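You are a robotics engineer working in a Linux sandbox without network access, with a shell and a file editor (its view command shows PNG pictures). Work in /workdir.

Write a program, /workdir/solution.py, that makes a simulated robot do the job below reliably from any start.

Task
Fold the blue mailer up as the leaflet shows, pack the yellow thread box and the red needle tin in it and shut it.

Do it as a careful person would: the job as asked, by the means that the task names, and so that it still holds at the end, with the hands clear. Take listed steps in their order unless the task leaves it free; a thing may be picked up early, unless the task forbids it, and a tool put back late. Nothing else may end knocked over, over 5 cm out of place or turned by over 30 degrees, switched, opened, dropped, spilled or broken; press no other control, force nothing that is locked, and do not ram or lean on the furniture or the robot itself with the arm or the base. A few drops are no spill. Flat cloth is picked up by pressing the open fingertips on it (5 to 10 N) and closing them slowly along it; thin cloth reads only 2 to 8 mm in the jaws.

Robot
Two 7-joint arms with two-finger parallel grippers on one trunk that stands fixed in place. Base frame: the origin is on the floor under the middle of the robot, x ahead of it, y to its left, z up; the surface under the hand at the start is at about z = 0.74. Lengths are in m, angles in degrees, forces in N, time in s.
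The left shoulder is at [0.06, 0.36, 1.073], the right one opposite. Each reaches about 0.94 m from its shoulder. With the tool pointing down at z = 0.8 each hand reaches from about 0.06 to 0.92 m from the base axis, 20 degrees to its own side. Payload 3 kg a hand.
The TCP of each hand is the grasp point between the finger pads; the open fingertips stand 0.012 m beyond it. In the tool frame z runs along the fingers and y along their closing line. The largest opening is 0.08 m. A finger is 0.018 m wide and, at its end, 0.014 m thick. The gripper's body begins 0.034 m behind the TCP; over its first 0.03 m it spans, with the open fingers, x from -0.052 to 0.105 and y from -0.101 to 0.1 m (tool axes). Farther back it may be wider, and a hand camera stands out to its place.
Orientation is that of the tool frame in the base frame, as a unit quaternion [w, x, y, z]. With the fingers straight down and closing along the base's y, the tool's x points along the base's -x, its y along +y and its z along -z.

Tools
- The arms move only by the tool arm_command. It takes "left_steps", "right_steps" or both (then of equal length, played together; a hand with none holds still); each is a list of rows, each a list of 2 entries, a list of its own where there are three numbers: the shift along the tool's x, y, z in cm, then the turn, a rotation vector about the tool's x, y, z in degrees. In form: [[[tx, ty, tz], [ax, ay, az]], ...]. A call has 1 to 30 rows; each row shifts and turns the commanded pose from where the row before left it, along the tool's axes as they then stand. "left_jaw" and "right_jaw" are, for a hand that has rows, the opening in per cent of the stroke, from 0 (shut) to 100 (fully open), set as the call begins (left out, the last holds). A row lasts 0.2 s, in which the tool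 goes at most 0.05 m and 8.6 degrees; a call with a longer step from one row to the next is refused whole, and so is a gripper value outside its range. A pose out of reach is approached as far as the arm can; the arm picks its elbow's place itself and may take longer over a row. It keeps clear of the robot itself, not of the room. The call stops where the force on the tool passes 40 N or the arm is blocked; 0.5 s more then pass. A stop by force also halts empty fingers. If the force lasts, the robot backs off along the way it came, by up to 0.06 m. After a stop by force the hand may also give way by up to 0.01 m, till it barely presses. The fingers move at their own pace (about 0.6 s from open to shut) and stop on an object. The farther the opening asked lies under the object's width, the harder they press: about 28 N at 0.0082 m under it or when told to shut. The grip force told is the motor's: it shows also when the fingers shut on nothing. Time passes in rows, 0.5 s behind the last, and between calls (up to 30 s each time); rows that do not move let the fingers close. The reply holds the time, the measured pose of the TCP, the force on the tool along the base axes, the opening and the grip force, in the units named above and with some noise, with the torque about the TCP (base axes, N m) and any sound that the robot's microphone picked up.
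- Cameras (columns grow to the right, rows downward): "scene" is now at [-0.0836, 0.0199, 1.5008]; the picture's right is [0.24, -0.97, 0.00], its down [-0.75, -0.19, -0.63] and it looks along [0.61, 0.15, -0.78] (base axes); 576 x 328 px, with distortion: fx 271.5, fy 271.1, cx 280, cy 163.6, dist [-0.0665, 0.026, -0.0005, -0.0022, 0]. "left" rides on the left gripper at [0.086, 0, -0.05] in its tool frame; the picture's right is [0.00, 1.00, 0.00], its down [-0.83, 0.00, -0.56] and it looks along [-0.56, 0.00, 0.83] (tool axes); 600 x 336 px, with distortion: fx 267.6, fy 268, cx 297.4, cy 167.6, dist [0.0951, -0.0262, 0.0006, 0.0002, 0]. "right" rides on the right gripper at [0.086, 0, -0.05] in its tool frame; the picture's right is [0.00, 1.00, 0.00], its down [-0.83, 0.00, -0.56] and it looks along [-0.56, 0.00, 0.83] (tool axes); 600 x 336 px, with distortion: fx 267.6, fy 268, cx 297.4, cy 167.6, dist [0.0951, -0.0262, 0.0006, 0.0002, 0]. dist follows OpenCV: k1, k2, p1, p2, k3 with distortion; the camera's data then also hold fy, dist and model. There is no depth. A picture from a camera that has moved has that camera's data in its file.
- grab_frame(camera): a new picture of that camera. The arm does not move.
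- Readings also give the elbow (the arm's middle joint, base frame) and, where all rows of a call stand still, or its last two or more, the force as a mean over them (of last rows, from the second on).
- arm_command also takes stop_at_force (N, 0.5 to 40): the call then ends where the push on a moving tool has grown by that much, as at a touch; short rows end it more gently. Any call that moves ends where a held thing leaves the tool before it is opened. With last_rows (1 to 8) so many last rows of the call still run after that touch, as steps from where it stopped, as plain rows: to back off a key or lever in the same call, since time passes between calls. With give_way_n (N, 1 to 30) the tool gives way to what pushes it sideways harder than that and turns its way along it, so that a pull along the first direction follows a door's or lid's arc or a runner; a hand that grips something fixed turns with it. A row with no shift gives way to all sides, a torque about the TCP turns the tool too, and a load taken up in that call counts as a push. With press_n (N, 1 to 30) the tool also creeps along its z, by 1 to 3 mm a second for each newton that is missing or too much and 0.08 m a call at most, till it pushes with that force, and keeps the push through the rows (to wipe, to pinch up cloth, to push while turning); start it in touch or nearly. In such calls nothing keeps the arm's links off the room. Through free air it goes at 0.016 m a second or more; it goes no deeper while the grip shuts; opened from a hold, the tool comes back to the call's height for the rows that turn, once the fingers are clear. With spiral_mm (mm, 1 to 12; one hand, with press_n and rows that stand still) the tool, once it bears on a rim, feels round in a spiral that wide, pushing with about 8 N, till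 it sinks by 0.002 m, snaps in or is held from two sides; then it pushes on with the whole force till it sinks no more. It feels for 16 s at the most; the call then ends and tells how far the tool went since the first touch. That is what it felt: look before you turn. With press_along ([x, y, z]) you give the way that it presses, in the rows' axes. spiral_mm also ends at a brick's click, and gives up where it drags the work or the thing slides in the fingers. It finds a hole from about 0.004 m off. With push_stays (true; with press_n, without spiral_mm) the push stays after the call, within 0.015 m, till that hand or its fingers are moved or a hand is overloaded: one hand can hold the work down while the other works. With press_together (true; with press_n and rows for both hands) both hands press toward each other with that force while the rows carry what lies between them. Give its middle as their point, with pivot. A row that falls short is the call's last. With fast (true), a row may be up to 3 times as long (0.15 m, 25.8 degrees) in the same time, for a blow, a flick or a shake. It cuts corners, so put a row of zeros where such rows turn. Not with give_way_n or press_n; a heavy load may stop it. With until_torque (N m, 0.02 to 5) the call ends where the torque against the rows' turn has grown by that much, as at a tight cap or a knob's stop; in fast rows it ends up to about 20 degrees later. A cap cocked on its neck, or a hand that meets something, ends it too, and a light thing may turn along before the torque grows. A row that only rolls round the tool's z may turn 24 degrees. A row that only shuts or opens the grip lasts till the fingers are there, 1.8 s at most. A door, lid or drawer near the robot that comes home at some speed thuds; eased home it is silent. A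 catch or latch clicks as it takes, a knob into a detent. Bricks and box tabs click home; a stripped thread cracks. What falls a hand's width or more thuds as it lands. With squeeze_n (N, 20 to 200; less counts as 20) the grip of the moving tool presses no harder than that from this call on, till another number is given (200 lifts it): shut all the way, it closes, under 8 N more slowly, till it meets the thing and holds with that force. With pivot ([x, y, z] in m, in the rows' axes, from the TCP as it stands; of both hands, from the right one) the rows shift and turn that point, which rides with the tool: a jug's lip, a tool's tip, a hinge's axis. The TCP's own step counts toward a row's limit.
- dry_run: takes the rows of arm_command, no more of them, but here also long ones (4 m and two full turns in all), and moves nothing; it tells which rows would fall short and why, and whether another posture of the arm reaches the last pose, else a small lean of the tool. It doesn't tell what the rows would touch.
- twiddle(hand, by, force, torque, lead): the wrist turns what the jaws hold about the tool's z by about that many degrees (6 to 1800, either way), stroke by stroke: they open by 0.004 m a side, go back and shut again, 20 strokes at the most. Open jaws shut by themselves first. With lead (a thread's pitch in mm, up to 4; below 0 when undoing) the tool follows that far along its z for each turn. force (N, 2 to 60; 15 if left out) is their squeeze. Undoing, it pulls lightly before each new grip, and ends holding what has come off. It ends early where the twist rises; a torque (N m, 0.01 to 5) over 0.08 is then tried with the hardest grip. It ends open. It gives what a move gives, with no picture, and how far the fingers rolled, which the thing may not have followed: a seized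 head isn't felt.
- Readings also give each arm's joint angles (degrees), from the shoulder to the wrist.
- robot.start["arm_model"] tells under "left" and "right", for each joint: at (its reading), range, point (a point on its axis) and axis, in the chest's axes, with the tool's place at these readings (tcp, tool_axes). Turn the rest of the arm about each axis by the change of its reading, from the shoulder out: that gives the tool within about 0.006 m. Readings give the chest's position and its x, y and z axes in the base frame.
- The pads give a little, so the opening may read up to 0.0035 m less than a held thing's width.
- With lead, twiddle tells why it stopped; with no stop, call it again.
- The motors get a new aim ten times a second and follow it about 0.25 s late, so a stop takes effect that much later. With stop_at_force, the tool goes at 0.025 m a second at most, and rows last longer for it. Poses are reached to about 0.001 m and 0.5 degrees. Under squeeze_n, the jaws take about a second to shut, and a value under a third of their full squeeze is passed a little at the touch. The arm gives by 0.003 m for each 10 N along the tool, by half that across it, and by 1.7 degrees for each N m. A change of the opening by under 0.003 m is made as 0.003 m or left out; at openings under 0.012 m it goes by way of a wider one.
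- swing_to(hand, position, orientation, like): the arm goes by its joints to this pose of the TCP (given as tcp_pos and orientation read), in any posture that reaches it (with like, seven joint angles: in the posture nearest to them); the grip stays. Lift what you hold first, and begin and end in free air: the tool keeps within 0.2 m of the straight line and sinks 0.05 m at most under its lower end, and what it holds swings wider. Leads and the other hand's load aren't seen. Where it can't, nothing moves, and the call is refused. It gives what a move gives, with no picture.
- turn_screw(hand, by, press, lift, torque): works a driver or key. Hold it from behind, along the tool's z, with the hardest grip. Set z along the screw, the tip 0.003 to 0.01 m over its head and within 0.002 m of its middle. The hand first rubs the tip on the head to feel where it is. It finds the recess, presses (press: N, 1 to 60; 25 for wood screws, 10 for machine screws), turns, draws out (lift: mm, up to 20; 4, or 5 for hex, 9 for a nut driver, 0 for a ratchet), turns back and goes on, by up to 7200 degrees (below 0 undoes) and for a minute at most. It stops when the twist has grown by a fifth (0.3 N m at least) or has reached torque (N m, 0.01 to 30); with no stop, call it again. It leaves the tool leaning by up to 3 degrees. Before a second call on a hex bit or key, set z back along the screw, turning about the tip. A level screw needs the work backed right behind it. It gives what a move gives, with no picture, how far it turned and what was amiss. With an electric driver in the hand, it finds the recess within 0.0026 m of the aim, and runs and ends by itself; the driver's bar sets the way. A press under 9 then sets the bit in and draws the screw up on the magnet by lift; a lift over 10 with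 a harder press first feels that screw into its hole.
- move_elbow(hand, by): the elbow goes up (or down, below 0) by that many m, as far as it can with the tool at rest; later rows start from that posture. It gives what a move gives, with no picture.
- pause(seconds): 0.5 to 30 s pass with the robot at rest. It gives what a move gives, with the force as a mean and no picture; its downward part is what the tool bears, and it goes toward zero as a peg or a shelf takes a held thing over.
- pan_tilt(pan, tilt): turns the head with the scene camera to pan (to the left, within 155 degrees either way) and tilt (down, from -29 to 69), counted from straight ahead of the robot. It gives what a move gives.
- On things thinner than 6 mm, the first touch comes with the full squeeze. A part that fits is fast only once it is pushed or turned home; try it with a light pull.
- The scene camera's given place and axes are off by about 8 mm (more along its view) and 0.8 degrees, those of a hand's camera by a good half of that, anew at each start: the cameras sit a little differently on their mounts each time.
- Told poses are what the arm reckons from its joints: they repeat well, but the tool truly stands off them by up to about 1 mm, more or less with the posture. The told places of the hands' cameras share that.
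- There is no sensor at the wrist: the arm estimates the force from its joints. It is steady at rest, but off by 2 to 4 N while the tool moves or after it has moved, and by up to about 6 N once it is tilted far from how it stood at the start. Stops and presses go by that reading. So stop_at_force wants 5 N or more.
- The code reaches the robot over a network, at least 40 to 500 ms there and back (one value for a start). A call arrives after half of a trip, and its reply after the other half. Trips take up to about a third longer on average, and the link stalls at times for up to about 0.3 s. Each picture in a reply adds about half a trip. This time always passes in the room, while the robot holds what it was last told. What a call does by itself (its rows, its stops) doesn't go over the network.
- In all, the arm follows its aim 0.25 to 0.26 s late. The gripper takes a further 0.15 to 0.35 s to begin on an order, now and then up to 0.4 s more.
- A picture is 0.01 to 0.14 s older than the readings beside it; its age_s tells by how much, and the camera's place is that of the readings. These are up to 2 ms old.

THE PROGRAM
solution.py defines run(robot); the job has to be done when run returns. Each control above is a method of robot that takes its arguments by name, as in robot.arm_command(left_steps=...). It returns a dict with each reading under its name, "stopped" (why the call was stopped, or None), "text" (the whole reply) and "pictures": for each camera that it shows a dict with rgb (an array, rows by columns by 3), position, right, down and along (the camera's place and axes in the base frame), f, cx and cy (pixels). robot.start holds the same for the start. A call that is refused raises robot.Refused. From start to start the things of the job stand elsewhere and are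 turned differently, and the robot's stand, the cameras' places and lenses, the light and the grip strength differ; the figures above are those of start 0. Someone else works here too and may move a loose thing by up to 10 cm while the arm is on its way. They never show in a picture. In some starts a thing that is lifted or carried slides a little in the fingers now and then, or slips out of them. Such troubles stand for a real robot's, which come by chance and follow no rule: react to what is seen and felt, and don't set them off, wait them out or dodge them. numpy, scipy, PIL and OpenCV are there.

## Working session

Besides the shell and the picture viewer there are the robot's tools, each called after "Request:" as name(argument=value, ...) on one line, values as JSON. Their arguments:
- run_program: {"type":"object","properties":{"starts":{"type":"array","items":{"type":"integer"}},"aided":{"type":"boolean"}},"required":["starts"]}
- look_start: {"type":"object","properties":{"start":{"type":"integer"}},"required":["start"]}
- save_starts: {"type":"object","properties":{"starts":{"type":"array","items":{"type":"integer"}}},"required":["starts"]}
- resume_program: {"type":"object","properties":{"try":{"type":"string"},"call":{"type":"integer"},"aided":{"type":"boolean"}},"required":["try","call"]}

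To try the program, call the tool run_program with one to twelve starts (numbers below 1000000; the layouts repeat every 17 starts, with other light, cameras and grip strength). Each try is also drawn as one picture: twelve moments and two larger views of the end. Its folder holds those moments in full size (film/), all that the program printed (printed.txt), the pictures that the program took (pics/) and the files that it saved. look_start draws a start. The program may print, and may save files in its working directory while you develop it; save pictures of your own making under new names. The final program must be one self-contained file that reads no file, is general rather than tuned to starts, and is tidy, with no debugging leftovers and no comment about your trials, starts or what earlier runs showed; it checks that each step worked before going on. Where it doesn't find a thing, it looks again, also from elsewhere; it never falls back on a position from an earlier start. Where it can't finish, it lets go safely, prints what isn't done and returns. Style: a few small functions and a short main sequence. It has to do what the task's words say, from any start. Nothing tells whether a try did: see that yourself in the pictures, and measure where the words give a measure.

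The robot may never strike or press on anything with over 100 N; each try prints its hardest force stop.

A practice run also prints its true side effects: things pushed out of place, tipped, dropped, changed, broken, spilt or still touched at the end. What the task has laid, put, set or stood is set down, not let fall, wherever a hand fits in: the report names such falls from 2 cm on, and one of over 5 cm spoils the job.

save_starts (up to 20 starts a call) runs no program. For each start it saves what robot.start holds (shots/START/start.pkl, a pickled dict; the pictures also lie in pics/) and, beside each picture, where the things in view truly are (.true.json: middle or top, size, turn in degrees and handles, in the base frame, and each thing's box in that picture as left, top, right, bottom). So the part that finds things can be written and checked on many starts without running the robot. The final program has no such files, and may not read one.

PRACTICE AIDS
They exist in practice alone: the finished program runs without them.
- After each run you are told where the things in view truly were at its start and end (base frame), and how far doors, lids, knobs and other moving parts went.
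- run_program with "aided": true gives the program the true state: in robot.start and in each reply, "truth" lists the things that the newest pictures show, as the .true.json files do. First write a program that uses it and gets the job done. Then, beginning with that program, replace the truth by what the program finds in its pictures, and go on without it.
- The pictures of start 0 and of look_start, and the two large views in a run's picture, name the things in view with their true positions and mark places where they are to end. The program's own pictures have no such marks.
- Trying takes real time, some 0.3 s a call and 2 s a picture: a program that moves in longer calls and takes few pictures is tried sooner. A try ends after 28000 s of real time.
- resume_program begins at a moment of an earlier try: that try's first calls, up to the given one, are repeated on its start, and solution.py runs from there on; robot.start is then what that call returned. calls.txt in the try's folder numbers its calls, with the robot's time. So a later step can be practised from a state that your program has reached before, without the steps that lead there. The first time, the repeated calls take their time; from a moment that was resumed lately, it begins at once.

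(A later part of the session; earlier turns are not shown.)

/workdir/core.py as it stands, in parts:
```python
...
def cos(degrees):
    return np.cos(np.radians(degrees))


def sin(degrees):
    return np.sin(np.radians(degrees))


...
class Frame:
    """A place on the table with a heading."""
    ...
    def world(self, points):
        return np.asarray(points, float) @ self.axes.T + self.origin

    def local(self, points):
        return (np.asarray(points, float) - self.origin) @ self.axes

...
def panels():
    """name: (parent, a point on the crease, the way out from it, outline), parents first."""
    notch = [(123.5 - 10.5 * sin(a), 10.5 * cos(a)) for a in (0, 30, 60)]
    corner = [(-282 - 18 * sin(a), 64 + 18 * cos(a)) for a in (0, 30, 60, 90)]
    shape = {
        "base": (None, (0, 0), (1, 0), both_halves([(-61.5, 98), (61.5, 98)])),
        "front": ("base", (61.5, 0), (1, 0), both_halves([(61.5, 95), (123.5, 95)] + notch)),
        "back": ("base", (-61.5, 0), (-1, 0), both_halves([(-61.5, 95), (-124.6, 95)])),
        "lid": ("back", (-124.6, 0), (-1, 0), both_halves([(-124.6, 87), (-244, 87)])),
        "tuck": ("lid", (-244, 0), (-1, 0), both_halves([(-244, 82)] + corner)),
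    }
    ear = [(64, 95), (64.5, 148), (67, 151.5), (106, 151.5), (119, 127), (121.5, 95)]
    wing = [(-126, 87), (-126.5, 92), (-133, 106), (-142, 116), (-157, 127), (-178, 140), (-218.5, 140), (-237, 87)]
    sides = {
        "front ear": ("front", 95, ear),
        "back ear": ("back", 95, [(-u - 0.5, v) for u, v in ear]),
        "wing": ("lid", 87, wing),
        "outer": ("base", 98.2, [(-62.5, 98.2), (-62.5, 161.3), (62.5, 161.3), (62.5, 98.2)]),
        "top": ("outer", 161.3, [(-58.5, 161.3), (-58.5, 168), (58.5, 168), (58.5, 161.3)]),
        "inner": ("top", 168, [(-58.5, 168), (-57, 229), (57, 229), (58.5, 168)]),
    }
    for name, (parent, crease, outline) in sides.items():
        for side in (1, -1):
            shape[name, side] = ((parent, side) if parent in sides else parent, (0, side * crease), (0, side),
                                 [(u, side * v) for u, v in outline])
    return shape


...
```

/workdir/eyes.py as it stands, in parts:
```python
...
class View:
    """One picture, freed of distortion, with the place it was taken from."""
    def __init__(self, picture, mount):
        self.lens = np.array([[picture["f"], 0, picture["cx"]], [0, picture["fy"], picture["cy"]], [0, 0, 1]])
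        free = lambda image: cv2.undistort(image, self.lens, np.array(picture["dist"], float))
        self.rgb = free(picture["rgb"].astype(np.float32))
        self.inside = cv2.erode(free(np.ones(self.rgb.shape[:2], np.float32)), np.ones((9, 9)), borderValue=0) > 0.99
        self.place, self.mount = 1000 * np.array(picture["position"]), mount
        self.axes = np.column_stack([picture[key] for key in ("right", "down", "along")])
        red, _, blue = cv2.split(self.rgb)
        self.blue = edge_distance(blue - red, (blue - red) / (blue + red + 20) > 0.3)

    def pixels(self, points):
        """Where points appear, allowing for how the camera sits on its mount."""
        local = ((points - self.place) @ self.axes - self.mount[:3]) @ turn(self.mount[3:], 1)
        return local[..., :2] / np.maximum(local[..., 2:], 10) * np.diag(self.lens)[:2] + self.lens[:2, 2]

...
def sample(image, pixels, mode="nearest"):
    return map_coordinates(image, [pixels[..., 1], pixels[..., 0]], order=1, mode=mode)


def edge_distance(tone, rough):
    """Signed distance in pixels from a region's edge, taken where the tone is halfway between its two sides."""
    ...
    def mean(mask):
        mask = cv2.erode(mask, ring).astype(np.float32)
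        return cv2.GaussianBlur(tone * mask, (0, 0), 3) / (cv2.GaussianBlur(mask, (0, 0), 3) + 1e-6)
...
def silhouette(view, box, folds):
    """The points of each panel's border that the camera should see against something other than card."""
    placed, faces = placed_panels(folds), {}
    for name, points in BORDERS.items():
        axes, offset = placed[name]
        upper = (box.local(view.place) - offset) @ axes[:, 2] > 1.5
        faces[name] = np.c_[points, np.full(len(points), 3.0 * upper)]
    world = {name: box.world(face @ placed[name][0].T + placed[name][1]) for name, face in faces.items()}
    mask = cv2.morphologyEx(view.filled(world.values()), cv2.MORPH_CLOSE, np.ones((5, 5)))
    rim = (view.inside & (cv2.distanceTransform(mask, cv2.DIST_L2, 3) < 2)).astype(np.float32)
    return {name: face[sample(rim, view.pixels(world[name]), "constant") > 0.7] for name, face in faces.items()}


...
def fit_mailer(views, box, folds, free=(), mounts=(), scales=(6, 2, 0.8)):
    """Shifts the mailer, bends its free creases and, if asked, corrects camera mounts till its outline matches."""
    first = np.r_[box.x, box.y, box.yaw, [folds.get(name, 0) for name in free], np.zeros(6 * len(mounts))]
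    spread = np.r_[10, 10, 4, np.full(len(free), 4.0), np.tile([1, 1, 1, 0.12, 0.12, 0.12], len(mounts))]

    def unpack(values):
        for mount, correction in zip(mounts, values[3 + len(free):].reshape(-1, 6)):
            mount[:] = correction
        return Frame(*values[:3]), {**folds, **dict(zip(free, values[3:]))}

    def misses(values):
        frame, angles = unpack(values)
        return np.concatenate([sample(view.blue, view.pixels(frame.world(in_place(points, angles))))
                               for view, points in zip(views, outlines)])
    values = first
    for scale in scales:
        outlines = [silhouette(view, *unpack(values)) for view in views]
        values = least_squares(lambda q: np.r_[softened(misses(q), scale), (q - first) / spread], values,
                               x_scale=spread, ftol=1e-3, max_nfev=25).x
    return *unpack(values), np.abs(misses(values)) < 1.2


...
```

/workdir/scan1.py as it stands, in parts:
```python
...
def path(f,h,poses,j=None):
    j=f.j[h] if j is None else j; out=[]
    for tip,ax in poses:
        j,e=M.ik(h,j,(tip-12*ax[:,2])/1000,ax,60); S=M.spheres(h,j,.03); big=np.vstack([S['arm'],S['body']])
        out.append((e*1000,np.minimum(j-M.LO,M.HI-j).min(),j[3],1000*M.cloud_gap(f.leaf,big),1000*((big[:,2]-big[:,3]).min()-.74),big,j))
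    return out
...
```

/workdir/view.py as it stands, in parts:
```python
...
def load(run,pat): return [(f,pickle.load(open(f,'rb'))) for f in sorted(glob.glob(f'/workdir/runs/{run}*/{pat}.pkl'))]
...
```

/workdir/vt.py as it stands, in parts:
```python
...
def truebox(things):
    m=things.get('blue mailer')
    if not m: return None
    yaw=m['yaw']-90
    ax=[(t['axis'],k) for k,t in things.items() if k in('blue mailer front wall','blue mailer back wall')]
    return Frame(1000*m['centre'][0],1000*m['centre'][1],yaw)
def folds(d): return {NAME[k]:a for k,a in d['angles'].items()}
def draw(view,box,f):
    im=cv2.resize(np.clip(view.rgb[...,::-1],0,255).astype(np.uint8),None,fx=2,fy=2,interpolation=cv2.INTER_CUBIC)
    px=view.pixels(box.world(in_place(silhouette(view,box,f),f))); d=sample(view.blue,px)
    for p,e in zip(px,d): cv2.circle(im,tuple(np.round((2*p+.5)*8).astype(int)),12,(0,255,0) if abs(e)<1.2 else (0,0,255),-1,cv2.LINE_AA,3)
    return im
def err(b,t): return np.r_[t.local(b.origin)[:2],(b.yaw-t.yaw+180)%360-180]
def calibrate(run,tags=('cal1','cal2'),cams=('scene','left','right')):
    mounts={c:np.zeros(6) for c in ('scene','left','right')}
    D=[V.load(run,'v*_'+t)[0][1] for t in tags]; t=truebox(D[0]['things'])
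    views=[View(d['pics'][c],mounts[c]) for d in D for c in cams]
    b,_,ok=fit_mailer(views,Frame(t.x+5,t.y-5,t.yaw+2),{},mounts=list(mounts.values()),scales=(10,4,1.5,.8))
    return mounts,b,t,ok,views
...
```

View /workdir/pics/a.png

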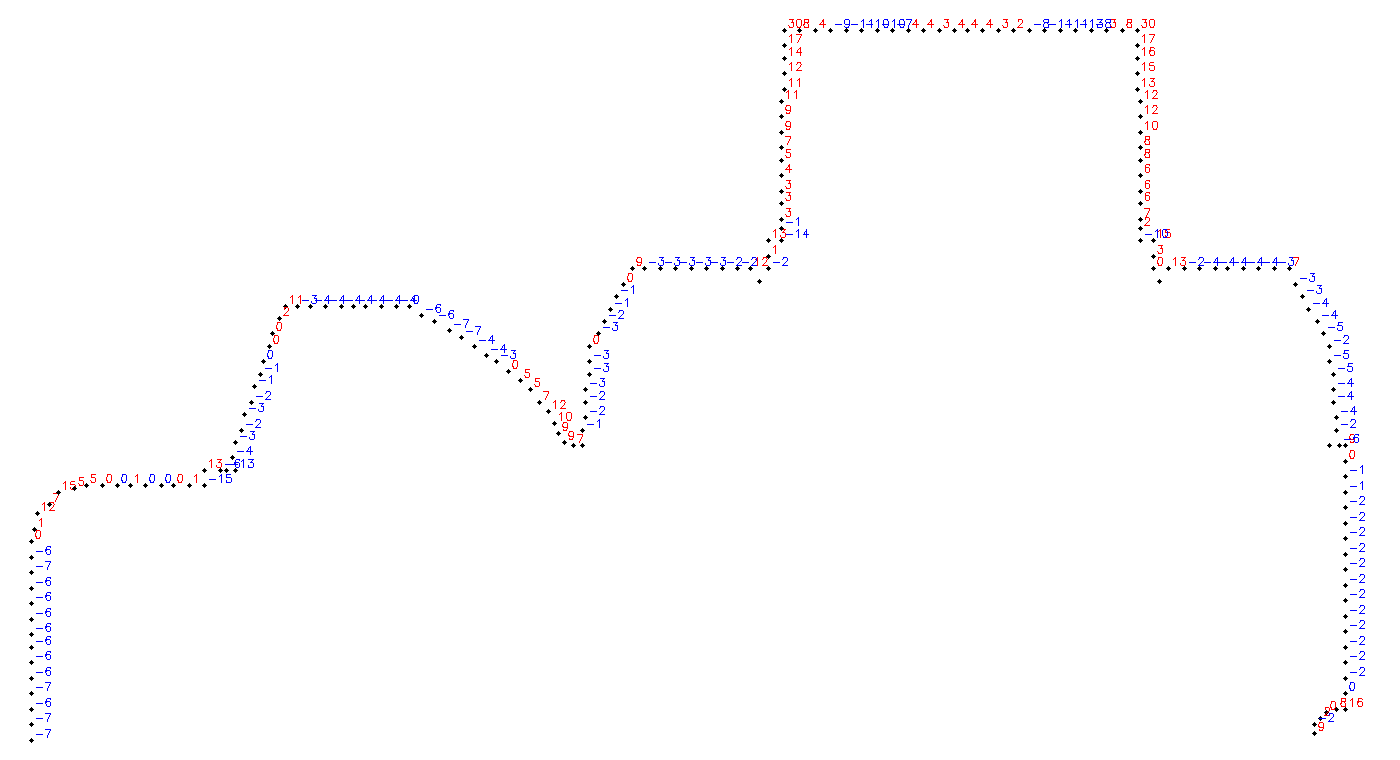

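```bash
cd /workdir; python3 - <<'EOF'
s=open('core.py').read()
s=s.replace("[(-58.5, 168), (-57, 229), (57, 229), (58.5, 168)]","[(-58.3, 168), (-55.5, 229), (55.5, 229), (58.3, 168)]")
s=s.replace("corner = [(-282 - 18 * sin(a), 64 + 18 * cos(a))","corner = [(-280.5 - 20 * sin(a), 62 + 20 * cos(a))")
s=s.replace("(-126.5, 92), (-133, 106), (-142, 116), (-157, 127)","(-127.5, 92), (-134, 105.5), (-142, 116), (-157, 127.5)")
open('core.py','w').write(s)
s=open('eyes.py').read()
s=s.replace('[1, 1, 1, 0.12, 0.12, 0.12]','[1, 1, 4, 0.3, 0.3, 0.3]')
open('eyes.py','w').write(s)
EOF
cat > vt3.py <<'EOF'
exec(open('vt.py').read().split("if __name__")[0])
import os
from multiprocessing import Pool
def mounts_of(run):
    f=f'pics/mounts_{run}.pkl'
    if not os.path.exists(f): pickle.dump(calibrate(run)[0],open(f,'wb'))
    return pickle.load(open(f,'rb'))
rng=np.random.default_rng(0)
def one(n):
    run=f'066_start{n}'; m=mounts_of(run); out=[]
    for f,d in V.load(run,'v*')[3:]:
        t=truebox(d['things'])
        if not t or not any(k in f for k in ('look','atD','overfront','overhold','overrim','shut','overtuck')): continue
        A=folds(d); free=[k for k in ('front','back','lid','tuck') if abs(A.get(k,0))>3 or k=='lid' and A.get('back',0)>3]
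        G={k:a+(rng.normal()*3 if k in free else 0) for k,a in A.items()}
        o=f'{n:2d} {os.path.basename(f)[:-4]:15s}'
        for cams in ('r','l','s','lrs'):
            views=[View(p,m[c]) for c,p in d['pics'].items() if c[0] in cams]
            try:
                b,a,ok=fit_mailer(views,Frame(t.x+4,t.y-4,t.yaw+2),G,free)
                e=err(b,t); o+=f' |{cams} {e[0]:4.1f} {e[1]:4.1f} {e[2]:4.1f} {ok.sum():3d}/{len(ok):3d}'
                if cams=='lrs': o+=' '+' '.join(f'{k[0]}{a[k]-A.get(k,0):+.0f}' for k in free)
            except Exception as x: o+=f' |{cams} --'
        out.append(o)
    return '\n'.join(out)
if __name__=='__main__':
    with Pool(2) as p: print(*p.map(one,[int(a) for a in sys.argv[1:]]),sep='\n')
EOF
time OMP_NUM_THREADS=1 python3 vt3.py 4 5 12 16
```

```text
 4 v015_overhold   |r  0.8  0.2 -0.5 282/372 |l  0.0  1.1 -0.4 138/174 |s  0.9  0.3 -0.4 256/390 |lrs  0.7  0.3 -0.5 667/930 
 4 v040_overhold   |r -7.1 -12.9  1.4  23/ 45 |l  1.1  1.5  0.7 121/169 |s  1.0  1.8  0.9 195/375 |lrs  0.9  1.2  0.6 320/598 f+1
 4 v057_atD        |r  0.7  1.4  0.0 272/301 |l  0.2  0.8 -0.0 209/285 |s  1.0  0.4  0.1 375/385 |lrs  0.7  1.2  0.0 863/972 f-1 b-1 l+1
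 4 v061_overhold   |r  0.8  1.5  0.0 262/300 |l  5.1  0.1  1.6  41/106 |s  1.7 -0.6  0.3 328/367 |lrs  0.8  1.1  0.1 660/794 f-1 b-1 l+1
 4 v075_look       |r -0.4  1.1  0.4 194/300 |l  0.6 -0.2  0.4 138/179 |s  1.0 -0.6  0.3 313/378 |lrs  0.2  0.5  0.3 630/851 f-0 b+0 l-1
 4 v079_overfront  |r -0.0  1.1  0.3 187/297 |l  0.2  0.3  0.2 130/173 |s  1.0 -0.2  0.4 321/372 |lrs  0.4  1.0  0.2 655/855 f-0 b-1 l+1
 4 v084_look       |r -0.4  1.1 -0.2 179/299 |l  1.8 -1.1  0.1  84/161 |s -0.3 -0.8 -0.5 390/536 |lrs  0.5  0.6 -0.5 569/844 f-0 b+0 l-1
 4 v134_look       |r -9.1  1.9  0.4  45/ 51 |l -62.2  5.8 17.1 122/386 |s -1.2  4.2  0.8 160/426 |lrs -7.2  0.8 -1.2 240/768 f+7 b+4 l-1
 4 v152_look       |r -3.4 -1.7 -0.8 203/261 |l -1.7  1.7  0.5 148/254 |s -2.4 -1.3 -0.5 340/415 |lrs -0.9 -1.1 -0.0 655/952 f+7 b+0 l+0
 4 v156_overfront  |r -3.5 -1.9 -0.8 198/250 |l  0.1  1.1  0.1 130/219 |s -41.0 18.9 -14.9 146/406 |lrs -0.2 -0.4  0.2 516/954 f+0 b-0 l+1
 4 v161_look       |r -8.4 -1.2 -1.8 131/294 |l -1.5  3.2  0.8  38/ 56 |s -22.2 45.6 -8.9  88/419 |lrs -1.1  0.5  0.3 378/836 f-0 b+1 l-1
 4 v215_look       |r -7.4 -3.6 -3.9 128/241 |l -2.1  1.2  0.6 183/264 |s -4.8  0.4 -0.2 395/462 |lrs -10.2  0.1 -0.3 601/995 f-4 b+3 l+0
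 4 v254_look       |r -4.2 -3.3 -2.4 141/306 |l -0.7 -0.1  0.4  45/ 62 |s -6.7 -0.4 -0.3 338/424 |lrs -1.3 -0.9 -0.2 478/714 f+4 b+0 l+0
 4 v258_overrim    |r -3.4 -2.9 -2.3 133/298 |l -1.5 -1.2 -0.6  54/ 78 |s -6.0  0.9 -0.6 203/448 |lrs -1.5 -1.2 -0.5 366/804 f-3 b-1 l+1
 4 v278_overrim    |r -6.4 -0.8 -0.6  63/ 89 |l -1.9  0.0  0.6  61/ 74 |s -2.9 -1.1 -0.6 206/443 |lrs -5.9 -0.6 -0.3 276/593 f+7 b-0 l+3
 4 v300_look       |r -4.8 -0.4  0.1  86/ 96 |l -0.1 -0.6 -0.1  64/ 64 |s  6.4  0.6 -5.0 274/621 |lrs -0.1 -0.2 -0.2 344/606 f+6 b+4 l+4
 4 v304_overtuck   |r  5.1  3.2 -0.1 140/269 |l -0.2 -0.7 -0.2  55/ 55 |s  2.0  0.7 -0.6 254/521 |lrs  2.9  1.7 -0.2 378/770 f+3 b-1 l+2
 4 v325_look       |r -4.0  0.7 -0.3 165/246 |l -0.3 -0.5 -0.5  56/ 56 |s  2.6  2.2 -3.0 339/634 |lrs -0.8  0.5 -0.1 427/802 f+9 b-2 l+6 t+1
 4 v359_shut       |r -3.4  0.3 -0.4 195/223 |l  2.5  0.4 -0.2 191/212 |s  3.4  0.6 -1.1 517/527 |lrs  2.2  0.3 -0.6 762/889 f+4 b-2 l+1 t+1
 5 v015_overhold   |r -1.1  0.8 -0.2 279/363 |l -3.3  4.6  0.5 107/164 |s -1.5  0.8  0.0 269/387 |lrs -1.2  0.8 -0.2 629/916 
 5 v040_overhold   |r -3.9 -7.1  0.8  28/ 38 |l  1.7  7.1  1.5  47/140 |s -0.3  1.1  0.1 230/385 |lrs -1.2  1.0 -0.4 315/560 f-3
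 5 v057_atD        |r -1.0  1.1 -0.1 292/303 |l -3.2  0.7 -0.3 218/289 |s -1.0  0.8 -0.2 351/374 |lrs -1.5  0.9 -0.1 844/966 f-1 b-1 l+1
 5 v061_overhold   |r -0.9  1.0 -0.2 282/300 |l  4.8  1.9  1.8  29/ 92 |s -1.0  0.4 -0.0 328/377 |lrs -1.2  1.5 -0.1 666/768 f-1 b-2 l+2
 5 v075_look       |r -1.9  0.8  0.2 190/299 |l -1.4  2.0  0.1 149/168 |s -1.1  0.1 -0.0 295/371 |lrs -1.4  1.5  0.1 606/846 f+0 b-0 l-1
 5 v079_overfront  |r -1.9  0.8  0.2 190/298 |l -1.1  3.1  0.0 104/164 |s -1.2  0.8  0.2 313/374 |lrs -0.8  0.9 -0.1 597/821 f+0 b-0 l-0
 5 v084_look       |r -2.7  1.5  0.3 182/299 |l -0.0  2.4  0.1  86/111 |s -1.8  0.7 -0.1 301/394 |lrs -0.8  1.5 -0.3 529/793 f+0 b-1 l+0
 5 v134_look       |r -1.1 -5.5  2.1  34/ 71 |l -51.4 -0.3 16.2  96/278 |s -146.5 -0.0 -48.1  26/435 |lrs -1.8 -3.1  2.7 111/845 f+14 b+1 l-1 t+2
 5 v152_look       |r -4.4 -1.4 -1.4 211/321 |l -31.9 12.3 20.8  99/225 |s -1.1 -0.6 -0.2 393/412 |lrs -3.8 -1.2 -1.4 570/939 f-1 b+5 l-4 t-5
 5 v156_overfront  |r -6.0 -1.4 -2.0 192/335 |l -1.6 -0.2  1.8  79/189 |s -0.5  7.2  0.2 319/547 |lrs -0.5 -0.3 -0.3 540/1040 f-0 b+2 l-6 t+5
 5 v161_look       |r -9.1 -1.0 -3.5 108/289 |l -1.1 -0.7  0.9  33/ 44 |s  2.7 39.2  1.9 260/605 |lrs  0.3 -0.3 -0.5 415/844 f+8 b+3 l-8 t+6
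 5 v215_look       |r -0.7 -4.0 -1.2 166/265 |l -1.4  1.9  1.1 226/299 |s -1.5 -1.4 -0.2 493/514 |lrs  0.1 -1.7 -0.3 749/1104 f+4 b+0 l+1 t-3
 5 v254_look       |r -0.6 -3.4 -0.6 139/261 |l  2.0  0.7 -0.0  47/ 60 |s -0.7 -1.0  0.3 506/562 |lrs  0.2 -1.1 -0.3 568/795 f+1 b-0 l+2 t-6
 5 v258_overrim    |r  1.6 -3.4  0.9 115/253 |l  1.2 -0.9  0.3  59/ 71 |s  0.1  0.6  0.4 330/555 |lrs  1.1 -0.8  0.4 481/875 f+3 b-1 l+2 t-3
 5 v278_overrim    |r  0.1 -2.8 -0.0  57/ 80 |l  0.5  0.3  0.4  61/ 74 |s -1.5 -3.4  1.5 405/561 |lrs  0.3 -2.8  0.2 446/695 f-1 b-4 l+3 t+3
 5 v299_look       |r -4.3 -2.8 -0.2  80/ 92 |l  4.0  4.0  2.0   0/  0 |s  2.5  1.0 -2.0 537/758 |lrs -3.8 -2.5 -0.1 467/722 f-1 b+1 l+0 t-3
 5 v303_overtuck   |r -3.3 -0.9 -0.6 139/143 |l  4.0  4.0  2.0   0/  0 |s  1.9  0.4 -2.1 511/719 |lrs  0.3 -0.9 -0.7 610/813 f+3 b+1 l-3 t+1
 5 v324_look       |r -4.0 -0.9 -0.5 172/256 |l  4.1  3.9  2.0   0/  0 |s  3.5  1.5 -3.4 429/737 |lrs -2.4 -0.8 -0.9 467/748 f+1 b+3 l-3 t-2
12 v015_overhold   |r  5.0 -2.7  2.0   0/  0 |l  0.9 -0.3 -0.5 271/381 |s  0.6 -0.1 -0.6 299/387 |lrs  0.9 -0.2 -0.5 570/773 
12 v023_look       |r  0.9 -0.9  0.3 338/375 |l  0.6 -0.7  0.3 379/391 |s  0.6 -0.8  0.2 363/380 |lrs  0.7 -0.8  0.3 1083/1145 
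12 v027_overhold   |r  0.7 -1.0  0.4 255/377 |l -3.9  7.1 -0.4 101/157 |s  0.3 -0.6  0.2 273/388 |lrs  0.4 -0.7  0.4 577/917 
12 v052_overhold   |r 12.2  7.8 -0.2   2/ 16 |l  2.4  9.1  1.7  49/142 |s  0.5  5.9  1.0 167/390 |lrs  0.5  6.7  1.0 220/565 f+3
12 v069_atD        |r  1.3 -1.6  0.4 297/303 |l -0.1 -0.3  0.2 198/272 |s  1.1 -1.4  0.3 340/362 |lrs  1.0 -1.0  0.4 832/946 f-1 b-1 l+1
12 v073_overhold   |r  1.1 -1.8  0.4 287/303 |l  5.2  0.9  1.7  36/ 72 |s  1.3 -1.3  0.5 323/371 |lrs  1.0 -1.2  0.4 626/733 f-1 b-0 l-0
12 v087_look       |r  0.6 -0.9 -0.3 211/301 |l  5.2  1.4  1.0  78/163 |s  1.5 -1.4  0.2 322/382 |lrs  0.9 -0.1 -0.4 630/851 f-0 b-2 l+3
12 v091_overfront  |r -4.7  0.3  1.4 149/297 |l 10.4  4.2 -3.1 127/220 |s  1.2 -1.1 -0.2 325/369 |lrs  1.3 -0.3 -0.5 615/827 f+1 b-1 l+1
12 v096_look       |r -0.6 -1.6  0.2 196/301 |l -0.2  0.3 -0.3  86/105 |s  0.8 -1.6  0.2 323/382 |lrs  0.5 -1.2 -0.1 573/779 f+0 b-1 l+1
12 v146_look       |r -1.0  4.4  0.4  66/ 67 |l -38.0  9.7 21.9  63/254 |s -13.5  7.5 21.0  39/418 |lrs -1.0  4.2  0.4 229/776 f+11 b-2 l+2
12 v164_look       |r -2.6  0.8 -0.8 193/254 |l -29.9 -3.2 21.9 157/494 |s -3.7 -0.9 -0.7 434/454 |lrs -0.3  0.6 -0.0 732/1005 f+1 b-2 l+3
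12 v168_overfront  |r -2.0  0.8 -0.6 212/263 |l -0.3 -0.1 -0.0  97/190 |s -3.1  1.3 -0.4 338/480 |lrs -0.7  0.2 -0.1 602/979 f-0 b-2 l+2
12 v173_look       |r -5.2  1.4 -1.3 156/306 |l -1.0  0.3  0.6  26/ 35 |s -2.8 39.6  1.1 265/549 |lrs -0.4  1.5  0.2 446/913 f+2 b-1 l+1
12 v227_look       |r -3.0 -1.0 -1.1 151/253 |l -1.3  1.1  0.6 171/235 |s -4.3 -0.5 -0.0 451/468 |lrs -1.5 -0.0 -0.0 697/950 f+3 b+2 l-2
12 v266_look       |r -6.8 -0.8 -4.0 141/249 |l  1.4 -0.3 -1.1  47/ 59 |s -4.2 -0.6 -0.6 441/473 |lrs -2.5  0.1 -1.4 587/724 f+8 b-1 l+1
12 v270_overrim    |r -6.5 -0.7 -4.0 139/270 |l  0.5 -1.0 -0.5  56/ 75 |s -4.6  1.7 -0.3 284/463 |lrs  0.1 -0.1  0.1 427/769 f+4 b-3 l+5
12 v290_overrim    |r -1.1  1.1  0.1  62/ 94 |l  0.1 -0.0  0.2  63/ 73 |s -3.9 -0.3 -0.2 331/482 |lrs -1.1 -0.3  0.2 413/649 f-2 b+1 l-2
12 v311_look       |r -0.7  0.3  0.1  77/ 96 |l -0.8 -1.0 -0.1  18/ 20 |s  3.9  2.1 -2.4 335/586 |lrs -0.5  0.4  0.2 375/607 f+0 b+3 l+2
12 v315_overtuck   |r  3.3  0.1  0.7 121/255 |l -1.0 -0.7 -0.0  17/ 19 |s  2.5  1.3 -1.2 388/549 |lrs  1.7  0.5  0.3 445/817 f+2 b+2 l-3
12 v336_look       |r -0.2  0.5 -0.0 253/342 |l -1.7 -2.0 -0.6  20/ 20 |s  2.1  1.9 -2.2 362/644 |lrs  0.1  0.4 -0.0 465/788 f+1 b+1 l+4 t-10
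16 v015_overhold   |r  0.9 -1.3  0.5 277/366 |l  3.3 -1.8  0.8 121/161 |s  0.9 -1.4  0.5 268/388 |lrs  1.0 -1.4  0.5 643/902 
16 v040_overhold   |r  0.2 -8.8  1.0  11/ 20 |l  3.2  4.2  1.1  46/ 94 |s  0.9 -0.4  0.6 215/378 |lrs  1.8  1.2  0.2 293/497 f-0
16 v057_atD        |r  1.1 -2.4  0.3 297/304 |l  1.2 -2.0 -0.0 216/282 |s  0.3 -2.3  0.2 376/377 |lrs  1.1 -2.4  0.2 863/949 f-1 b-1 l+2
16 v061_overhold   |r  0.9 -2.4  0.3 295/306 |l  5.5 -2.3  1.6  30/ 70 |s  0.0 -2.5  0.3 325/359 |lrs  0.9 -2.5  0.3 662/734 f-1 b-0 l+0
16 v075_look       |r  0.3 -2.6  0.7 200/303 |l  1.3 -1.7  0.4 130/159 |s  0.3 -2.8  0.6 342/369 |lrs  1.0 -2.1  0.5 646/825 f+0 b-1 l+1
16 v079_overfront  |r  0.6 -2.7  0.6 193/303 |l  2.7 -5.2 -0.6  88/191 |s  0.2 -2.2  0.5 341/362 |lrs  1.4 -2.5  0.3 640/843 f-0 b-1 l+2
16 v084_look       |r  0.7 -2.1  0.4 196/306 |l  1.4 -1.7 -0.3  65/ 91 |s  0.4 -1.8  0.3 337/370 |lrs  0.4 -2.0  0.5 572/752 f-0 b-0 l+1
16 v134_look       |r  2.5  8.6 -1.1  59/ 65 |l -43.4 12.4 24.7 106/312 |s -11.7 34.4 14.9  12/380 |lrs -3.3  8.5 -0.8 136/811 f+12 b-1 l+1
16 v152_look       |r -1.6  2.2 -0.3 210/252 |l -3.5  8.7  1.5 105/179 |s -1.6  1.7  0.1 367/402 |lrs -1.1  2.2 -0.1 651/852 f+0 b-0 l+0
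16 v156_overfront  |r -1.6  2.1 -0.2 207/249 |l -0.7  2.1  0.2 105/197 |s -0.6  7.8  0.6 322/545 |lrs -0.7  2.3  0.1 601/954 f-0 b+1 l-2
16 v161_look       |r -5.5  1.7 -1.3 138/281 |l -5.8  1.8  2.5  32/ 49 |s -1.8 41.2  1.0 200/499 |lrs -2.8  2.1 -0.2 438/861 f+8 b-0 l+1
16 v215_look       |r -5.3  0.7 -3.5 167/314 |l -8.0  4.3  3.6 193/294 |s -2.2  0.9 -0.1 452/492 |lrs -1.8  1.7 -0.1 716/991 f+5 b-1 l+2
16 v256_look       |r -5.7  0.4 -3.2 159/301 |l -2.0 -0.2 -0.4  55/ 56 |s -3.6  0.7  0.1 452/486 |lrs -2.7  0.3 -0.5 603/748 f+3 b+1 l-1
16 v260_overrim    |r -8.1 -0.2 -5.0 125/310 |l -2.1 -2.3 -0.2  54/ 69 |s -2.1  2.6  1.0 313/529 |lrs -2.0  1.1 -0.2 463/792 f+2 b-2 l+3
16 v280_overrim    |r  0.4  3.2  0.2  61/ 85 |l -2.7 -0.3  0.5  66/ 74 |s -2.5 -0.8  0.7 375/509 |lrs -0.1 -0.3 -0.1 416/671 f-6 b+1 l-2
16 v301_look       |r  1.2  1.0  0.6  79/ 99 |l  1.3  1.1  0.1  17/ 18 |s  5.7  0.9 -2.8 428/658 |lrs  1.4  1.0  0.5 399/595 f+4 b+5 l+3
16 v305_overtuck   |r 11.7 -1.1  0.5 130/372 |l  1.4  1.1 -0.2  21/ 21 |s  5.1  0.0 -2.3 444/669 |lrs  4.5  0.2 -1.0 454/912 f+3 b-0 l+2
16 v326_look       |r -0.6  0.5  0.4 174/266 |l  0.5  1.4 -0.5  19/ 19 |s  3.6  2.1 -2.1 430/693 |lrs  0.4  0.6  0.2 439/729 f+1 b+2 l+2 t-6
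real	0m33.028s
user	1m0.326s
sys	0m2.790s
```

```bash
cd /workdir; cat > vt4.py <<'EOF'
exec(open('vt3.py').read().split("rng=")[0])
ims=[];names=[]
for a in sys.argv[1:]:
    run,pat,cams=a.split(':'); run='066_start'+run if run.isdigit() else run; m=mounts_of(run)
    for f,d in V.load(run,pat):
        t=truebox(d['things'])
        for c,p in d['pics'].items():
            if c[0] not in cams: continue
            v=View(p,m[c]); im=draw(v,t,folds(d))
            big=cv2.resize(v.blue,None,fx=2,fy=2); im[(abs(big)<.3)]=(0,255,255)
            px=2*v.pixels(t.world([(0,0,70)]))[0]; r=170 if c=='scene' else 330
            im=cv2.copyMakeBorder(im,700,700,700,700,0); x,y=np.clip(px,0,[1200,672]).astype(int)+700
            im=cv2.resize(im[y-r:y+r,x-r:x+r],(620,620)); cv2.putText(im,a.split(':')[0]+os.path.basename(f)+c,(4,14),0,.5,(255,255,255)); ims.append(im)
while len(ims)%3: ims.append(0*ims[0])
cv2.imwrite('pics/a.png',np.vstack([np.hstack(ims[i:i+3]) for i in range(0,len(ims),3)]))
EOF
python3 vt4.py 4:v075*:r 4:v215*:rl 16:v215*:r 4:v325*:r 4:v359*:r
```

```text
(no output)
```

View /workdir/pics/a.png

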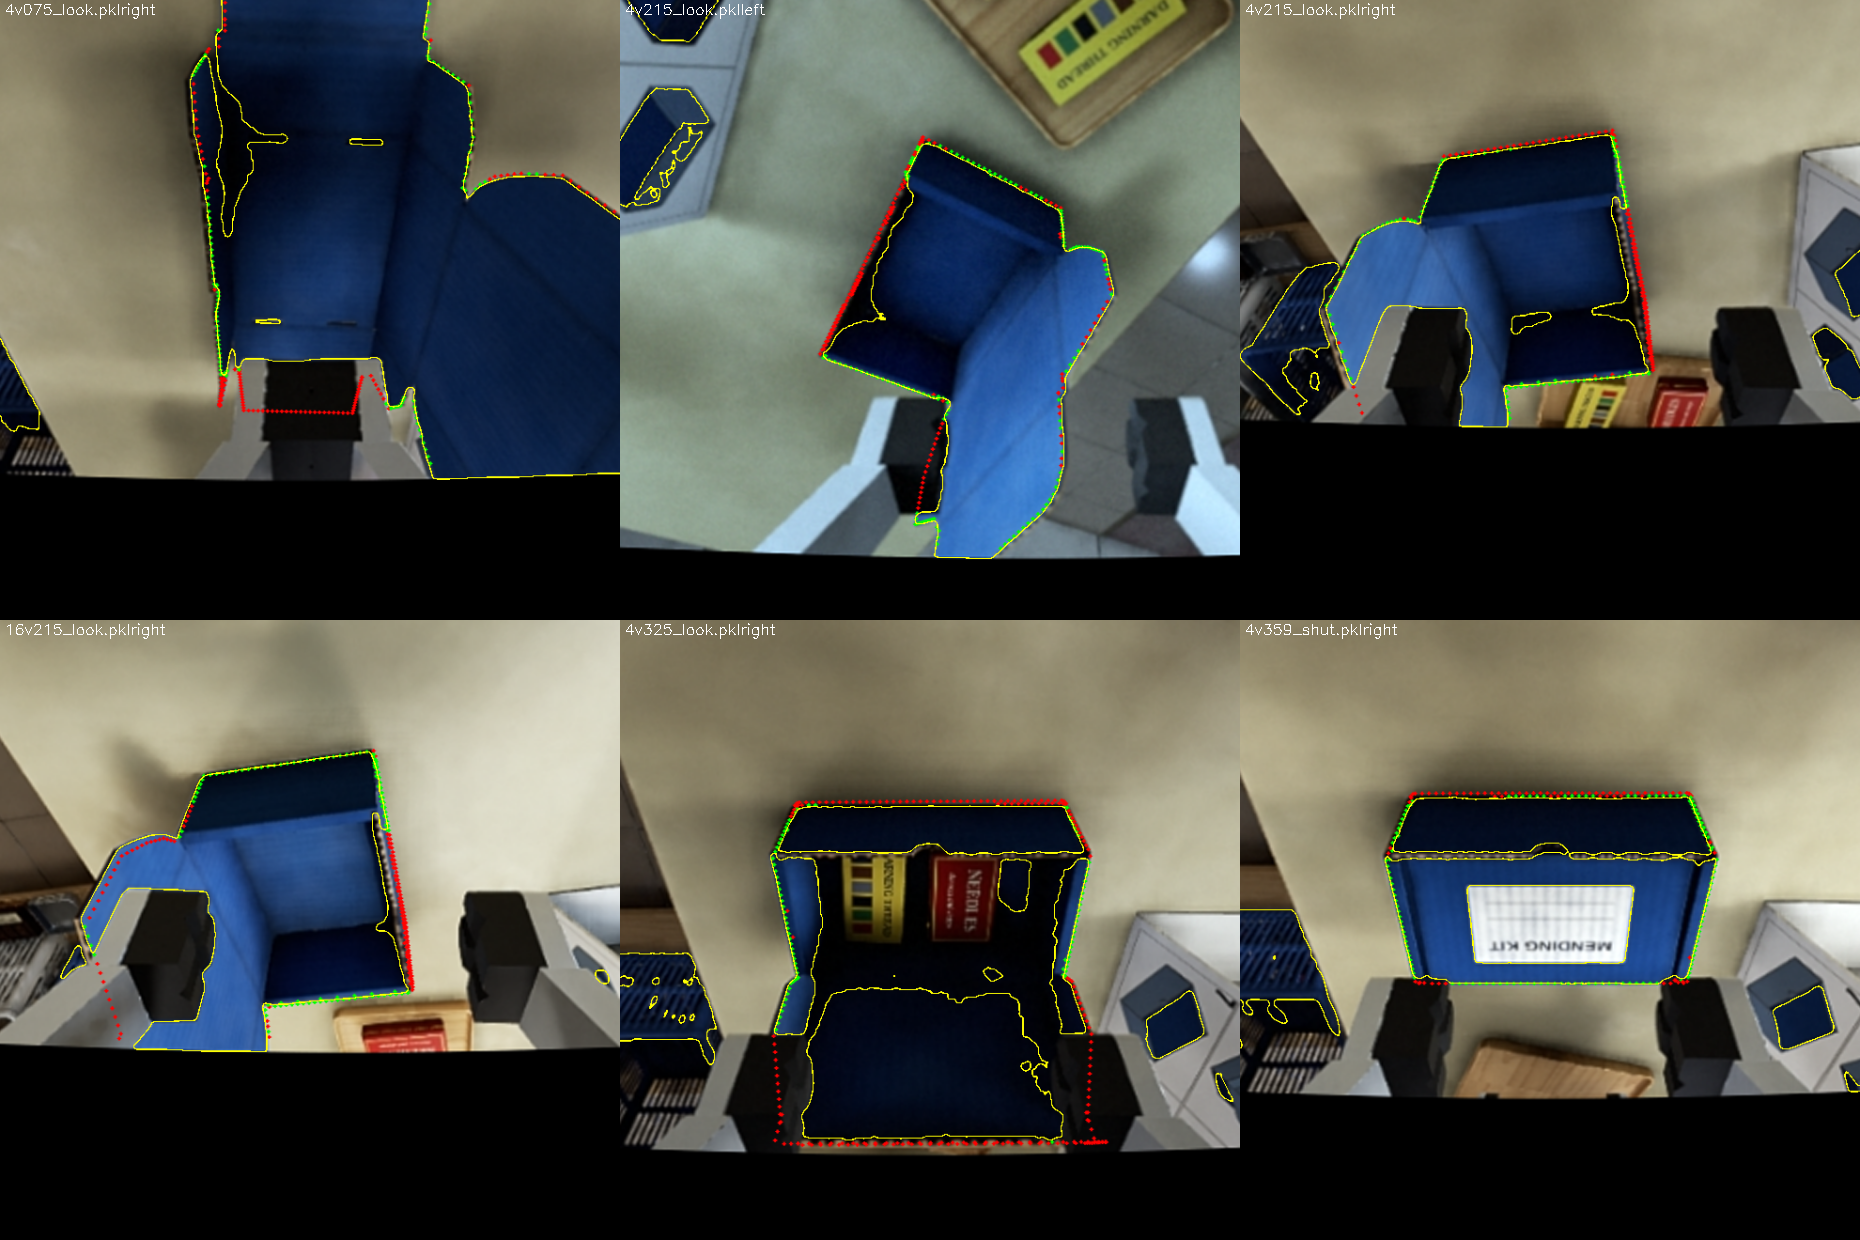

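```bash
cd /workdir; cat > vt5.py <<'EOF'
exec(open('vt3.py').read().split("rng=")[0])
src=open('eyes.py').read()
MASK="self.blue = edge_distance(blue - red, (blue - red) / (blue + red + 20) > 0.3)"
SIL='return {name: face[sample(rim, view.pixels(world[name]), "constant") > 0.7] for name, face in faces.items()}'
def graze(c): return SIL.replace('> 0.7]','* (abs((box.local(view.place) - placed[name][1]) @ placed[name][0][:, 2] - 1.5) > %g * np.linalg.norm(view.place - world[name].mean(0))) > 0.7]'%c)
VAR={'base':{},
 'dark':{MASK:"self.blue = edge_distance(blue - red, blue - 1.8 * red > -6)"},
 'dark half':{MASK:"self.blue = edge_distance(blue / 2 - red, blue - 1.8 * red > -6)"},
 'dark half graze':{MASK:"self.blue = edge_distance(blue / 2 - red, blue - 1.8 * red > -6)",SIL:graze(.25)},
 'darker half graze':{MASK:"self.blue = edge_distance(blue / 2 - red, blue - 1.9 * red > -15)",SIL:graze(.25)},
 'dark graze':{MASK:"self.blue = edge_distance(blue - red, blue - 1.8 * red > -6)",SIL:graze(.25)},
}
def one(name):
    s=src
    for a,b in VAR[name].items(): assert a in s; s=s.replace(a,b)
    exec(s,globals()); rng=np.random.default_rng(0); R={}
    for n in (4,5,12,16):
        run=f'066_start{n}'; m,b0,t0,ok,_=calibrate(run); off=b0.origin-t0.origin; R.setdefault('cal',[]).append(np.r_[err(b0,t0),ok.mean()])
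        L=[x for x in V.load(run,'v*') if any(k in x[0] for k in('look','atD','shut'))]; L=L[[i for i,x in enumerate(L) if 'atD' in x[0]][0]:]
        for key,(f,d) in zip('atD over held1 turn C held2 pack wings Q tucked shut'.split(),L):
            if key in('turn','Q'): continue
            t=truebox(d['things']); A=folds(d); free=['front','back'] if key in('atD','over') else ['back'] if key=='held1' else ['lid','tuck'] if key=='tucked' else ['lid']
            G={k:a+(rng.normal()*3 if k in free else 0) for k,a in A.items()}
            for cams in ('r','lrs'):
                views=[View(p,m[c]) for c,p in d['pics'].items() if c[0] in cams]
                b,a,ok=fit_mailer(views,Frame(t.x+4,t.y-4,t.yaw+2),G,free)
                R.setdefault(key+' '+cams,[]).append(np.r_[err(Frame(b.x-off[0],b.y-off[1],b.yaw),t),ok.mean()])
    return name+'\n'+'\n'.join(f'  {k:11s} mean {np.mean(v,0)[:3]} rms {np.sqrt(np.mean(np.square(v),0))[:3]} ok {np.mean(v,0)[3]:.2f}' for k,v in R.items() if 'lrs' in k or k[:4] in('cal','over','held','pack','tuck'))
if __name__=='__main__':
    with Pool(2) as p: R=p.map(one,sys.argv[1:] or list(VAR))
    R=[r.split('\n') for r in R]
    for i in range(0,len(R),2):
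        for l in zip(*R[i:i+2]): print(*[f'{x:68s}' for x in l])
EOF
time OMP_NUM_THREADS=1 python3 vt5.py
```

```text
base                                                                 dark                                                                
  cal         mean [ 0.4 -0.2 -0.2] rms [1.  0.9 0.4] ok 0.97          cal         mean [ 0.4 -0.2 -0.2] rms [1.  0.9 0.4] ok 0.97       
  atD lrs     mean [-0.1 -0.   0.1] rms [0.5 0.7 0.2] ok 0.89          atD lrs     mean [-0.  -0.   0.1] rms [0.5 0.8 0.2] ok 0.90       
  over r      mean [-0.4 -0.2  0.2] rms [0.7 0.8 0.4] ok 0.66          over r      mean [-0.9 -0.2  0.4] rms [1.  0.8 0.4] ok 0.66       
  over lrs    mean [-0.1  0.2  0.1] rms [0.5 0.4 0.3] ok 0.75          over lrs    mean [-0.1  0.2  0.1] rms [0.5 0.4 0.3] ok 0.78       
  held1 r     mean [-1.1  0.1  0.3] rms [1.5 0.6 0.6] ok 0.60          held1 r     mean [-0.4 -0.1  0. ] rms [0.6 0.9 0.3] ok 0.63       
  held1 lrs   mean [-0.3 -0.1 -0.1] rms [0.4 0.5 0.3] ok 0.71          held1 lrs   mean [-0.  -0.1 -0.1] rms [0.2 0.6 0.4] ok 0.75       
  C lrs       mean [-1.4 -0.1 -0.4] rms [2.3 0.6 0.7] ok 0.70          C lrs       mean [-1.2 -0.3 -0.4] rms [2.2 0.7 0.7] ok 0.76       
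  held2 r     mean [-11.3  -0.8  -4.3] rms [12.7  0.9  5. ] ok 0.32    held2 r     mean [-2.5  0.2 -0.7] rms [3.8 0.9 1.4] ok 0.73       
  held2 lrs   mean [-0.7  0.6 -0.1] rms [1.1 0.6 0.3] ok 0.48          held2 lrs   mean [-0.6  0.6 -0.1] rms [0.8 0.7 0.3] ok 0.61       
  pack r      mean [-3.  -1.9 -1.9] rms [3.2 2.  2. ] ok 0.57          pack r      mean [-2.3 -1.1 -1.7] rms [2.7 1.3 1.9] ok 0.71       
  pack lrs    mean [-3.5 -0.3  0.1] rms [4.3 0.4 0.2] ok 0.63          pack lrs    mean [-2.2 -0.3 -0.1] rms [3.  0.3 0.1] ok 0.78       
  wings lrs   mean [-1.6 -0.7 -0.8] rms [1.8 0.9 0.9] ok 0.73          wings lrs   mean [-0.6 -0.9 -0.4] rms [1.2 1.1 0.6] ok 0.84       
  tucked r    mean [-2.6 -0.2 -0.1] rms [2.9 0.2 0.3] ok 0.67          tucked r    mean [-1.5 -0.1 -0.4] rms [2.  0.1 0.5] ok 0.71       
  tucked lrs  mean [-0.8 -0.2 -0.2] rms [1.  0.3 0.3] ok 0.61          tucked lrs  mean [-0.5 -0.1 -0.3] rms [0.7 0.3 0.4] ok 0.71       
  shut lrs    mean [ 1.  -0.6 -0.5] rms [1.  0.6 0.5] ok 0.81          shut lrs    mean [ 0.7 -0.6 -0.4] rms [0.7 0.6 0.4] ok 0.90       
dark half                                                            dark half graze                                                     
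  cal         mean [ 0.4 -0.1 -0.2] rms [0.9 0.8 0.4] ok 0.97          cal         mean [ 0.4 -0.1 -0.2] rms [0.9 0.8 0.4] ok 0.97       
  atD lrs     mean [-0.   0.1  0.1] rms [0.5 0.6 0.2] ok 0.88          atD lrs     mean [-0.   0.1  0.1] rms [0.5 0.6 0.2] ok 0.88       
  over r      mean [-1.9 -0.   0.7] rms [2.4 0.7 0.7] ok 0.60          over r      mean [-2.8  0.2  1. ] rms [3.4 0.7 1.1] ok 0.59       
  over lrs    mean [-0.2  0.2  0.1] rms [0.5 0.4 0.3] ok 0.77          over lrs    mean [-0.2  0.3  0.1] rms [0.5 0.4 0.3] ok 0.76       
  held1 r     mean [-1.1 -0.1  0.3] rms [1.8 0.7 0.7] ok 0.57          held1 r     mean [-4.9  0.6  1.4] rms [5.  1.  1.5] ok 0.55       
  held1 lrs   mean [-0.5 -0.  -0. ] rms [0.6 0.5 0.4] ok 0.75          held1 lrs   mean [-0.4 -0.  -0. ] rms [0.5 0.6 0.4] ok 0.80       
  C lrs       mean [-0.8  0.  -0.3] rms [1.7 0.6 0.6] ok 0.77          C lrs       mean [-0.1  0.1 -0.1] rms [0.4 0.7 0.2] ok 0.83       
  held2 r     mean [-1.5  0.4 -0.4] rms [2.6 0.9 1.1] ok 0.73          held2 r     mean [-0.4  0.5 -0.1] rms [0.5 0.9 0.3] ok 0.74       
  held2 lrs   mean [-0.4  0.7 -0.1] rms [0.7 0.7 0.3] ok 0.61          held2 lrs   mean [-0.3  0.6 -0. ] rms [0.4 0.7 0.3] ok 0.69       
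  pack r      mean [-1.8 -0.4 -1.3] rms [2.3 0.9 1.5] ok 0.77          pack r      mean [-2.6 -0.3 -0.9] rms [3.7 0.9 1. ] ok 0.75       
  pack lrs    mean [-1.3 -0.3 -0.2] rms [1.7 0.5 0.3] ok 0.81          pack lrs    mean [-0.6 -0.2 -0.2] rms [0.9 0.4 0.3] ok 0.86       
  wings lrs   mean [-0.6 -0.9 -0.5] rms [1.3 1.  0.7] ok 0.84          wings lrs   mean [-0.2 -0.8 -0.4] rms [1.2 1.  0.6] ok 0.84       
  tucked r    mean [-0.3  0.  -0.3] rms [0.8 0.2 0.5] ok 0.64          tucked r    mean [-0.3 -0.  -0.2] rms [0.8 0.2 0.5] ok 0.66       
  tucked lrs  mean [-0.2  0.  -0.4] rms [0.7 0.1 0.6] ok 0.74          tucked lrs  mean [-0.5 -0.  -0.3] rms [1.1 0.1 0.5] ok 0.77       
  shut lrs    mean [ 0.2 -0.5 -0.1] rms [0.2 0.5 0.1] ok 0.87          shut lrs    mean [-0.2 -0.5  0.1] rms [0.2 0.5 0.1] ok 0.88       
darker half graze                                                    dark graze                                                          
  cal         mean [ 0.4 -0.1 -0.2] rms [0.9 0.9 0.4] ok 0.97          cal         mean [ 0.4 -0.2 -0.2] rms [1.  0.9 0.4] ok 0.97       
  atD lrs     mean [-0.   0.1  0.1] rms [0.5 0.7 0.2] ok 0.90          atD lrs     mean [-0.  -0.   0.1] rms [0.5 0.8 0.2] ok 0.90       
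  over r      mean [-2.9  0.2  1. ] rms [3.8 0.8 1.2] ok 0.60          over r      mean [-2.9  0.3  1. ] rms [3.9 0.9 1.2] ok 0.61       
  over lrs    mean [-0.2  0.3  0.1] rms [0.5 0.6 0.3] ok 0.75          over lrs    mean [-0.1  0.2  0.1] rms [0.5 0.4 0.3] ok 0.79       
  held1 r     mean [-2.8  0.3  0.7] rms [3.7 1.  1.2] ok 0.61          held1 r     mean [-4.1  0.7  1.2] rms [4.8 1.3 1.3] ok 0.55       
  held1 lrs   mean [-0.4 -0.  -0. ] rms [0.5 0.6 0.4] ok 0.79          held1 lrs   mean [-0.6 -0.   0. ] rms [0.9 0.8 0.4] ok 0.81       
  C lrs       mean [-0.2  0.  -0.1] rms [0.6 0.7 0.2] ok 0.83          C lrs       mean [-0.1 -0.  -0. ] rms [0.3 0.8 0.1] ok 0.84       
  held2 r     mean [-0.3  0.5 -0.1] rms [0.5 0.9 0.3] ok 0.75          held2 r     mean [-0.9  0.5 -0.2] rms [1.  1.  0.3] ok 0.76       
  held2 lrs   mean [-0.3  0.4 -0. ] rms [0.4 0.5 0.3] ok 0.69          held2 lrs   mean [-1.   0.5 -0.2] rms [1.  0.5 0.4] ok 0.70       
  pack r      mean [-1.4 -0.3 -1.2] rms [1.8 0.9 1.4] ok 0.76          pack r      mean [-2.3 -1.1 -1.2] rms [2.7 1.4 1.3] ok 0.71       
  pack lrs    mean [-0.6 -0.1 -0.2] rms [1.  0.5 0.3] ok 0.86          pack lrs    mean [-0.9 -0.2 -0.1] rms [1.4 0.3 0.3] ok 0.81       
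  wings lrs   mean [-0.2 -0.9 -0.4] rms [1.2 1.2 0.6] ok 0.83          wings lrs   mean [-0.4 -0.9 -0.2] rms [1.3 1.1 0.4] ok 0.86       
  tucked r    mean [-0.3  0.1 -0.3] rms [1.  0.2 0.4] ok 0.72          tucked r    mean [-1.2 -0.1 -0.4] rms [1.6 0.2 0.6] ok 0.77       
  tucked lrs  mean [-0.1 -0.  -0.4] rms [0.9 0.1 0.6] ok 0.79          tucked lrs  mean [-0.7 -0.1 -0.3] rms [0.9 0.2 0.4] ok 0.77       
  shut lrs    mean [-0.5 -0.4 -0. ] rms [0.5 0.4 0. ] ok 0.91          shut lrs    mean [ 0.4 -0.5 -0.5] rms [0.4 0.5 0.5] ok 0.88       
real	1m13.561s
user	2m20.189s
sys	0m1.802s
```

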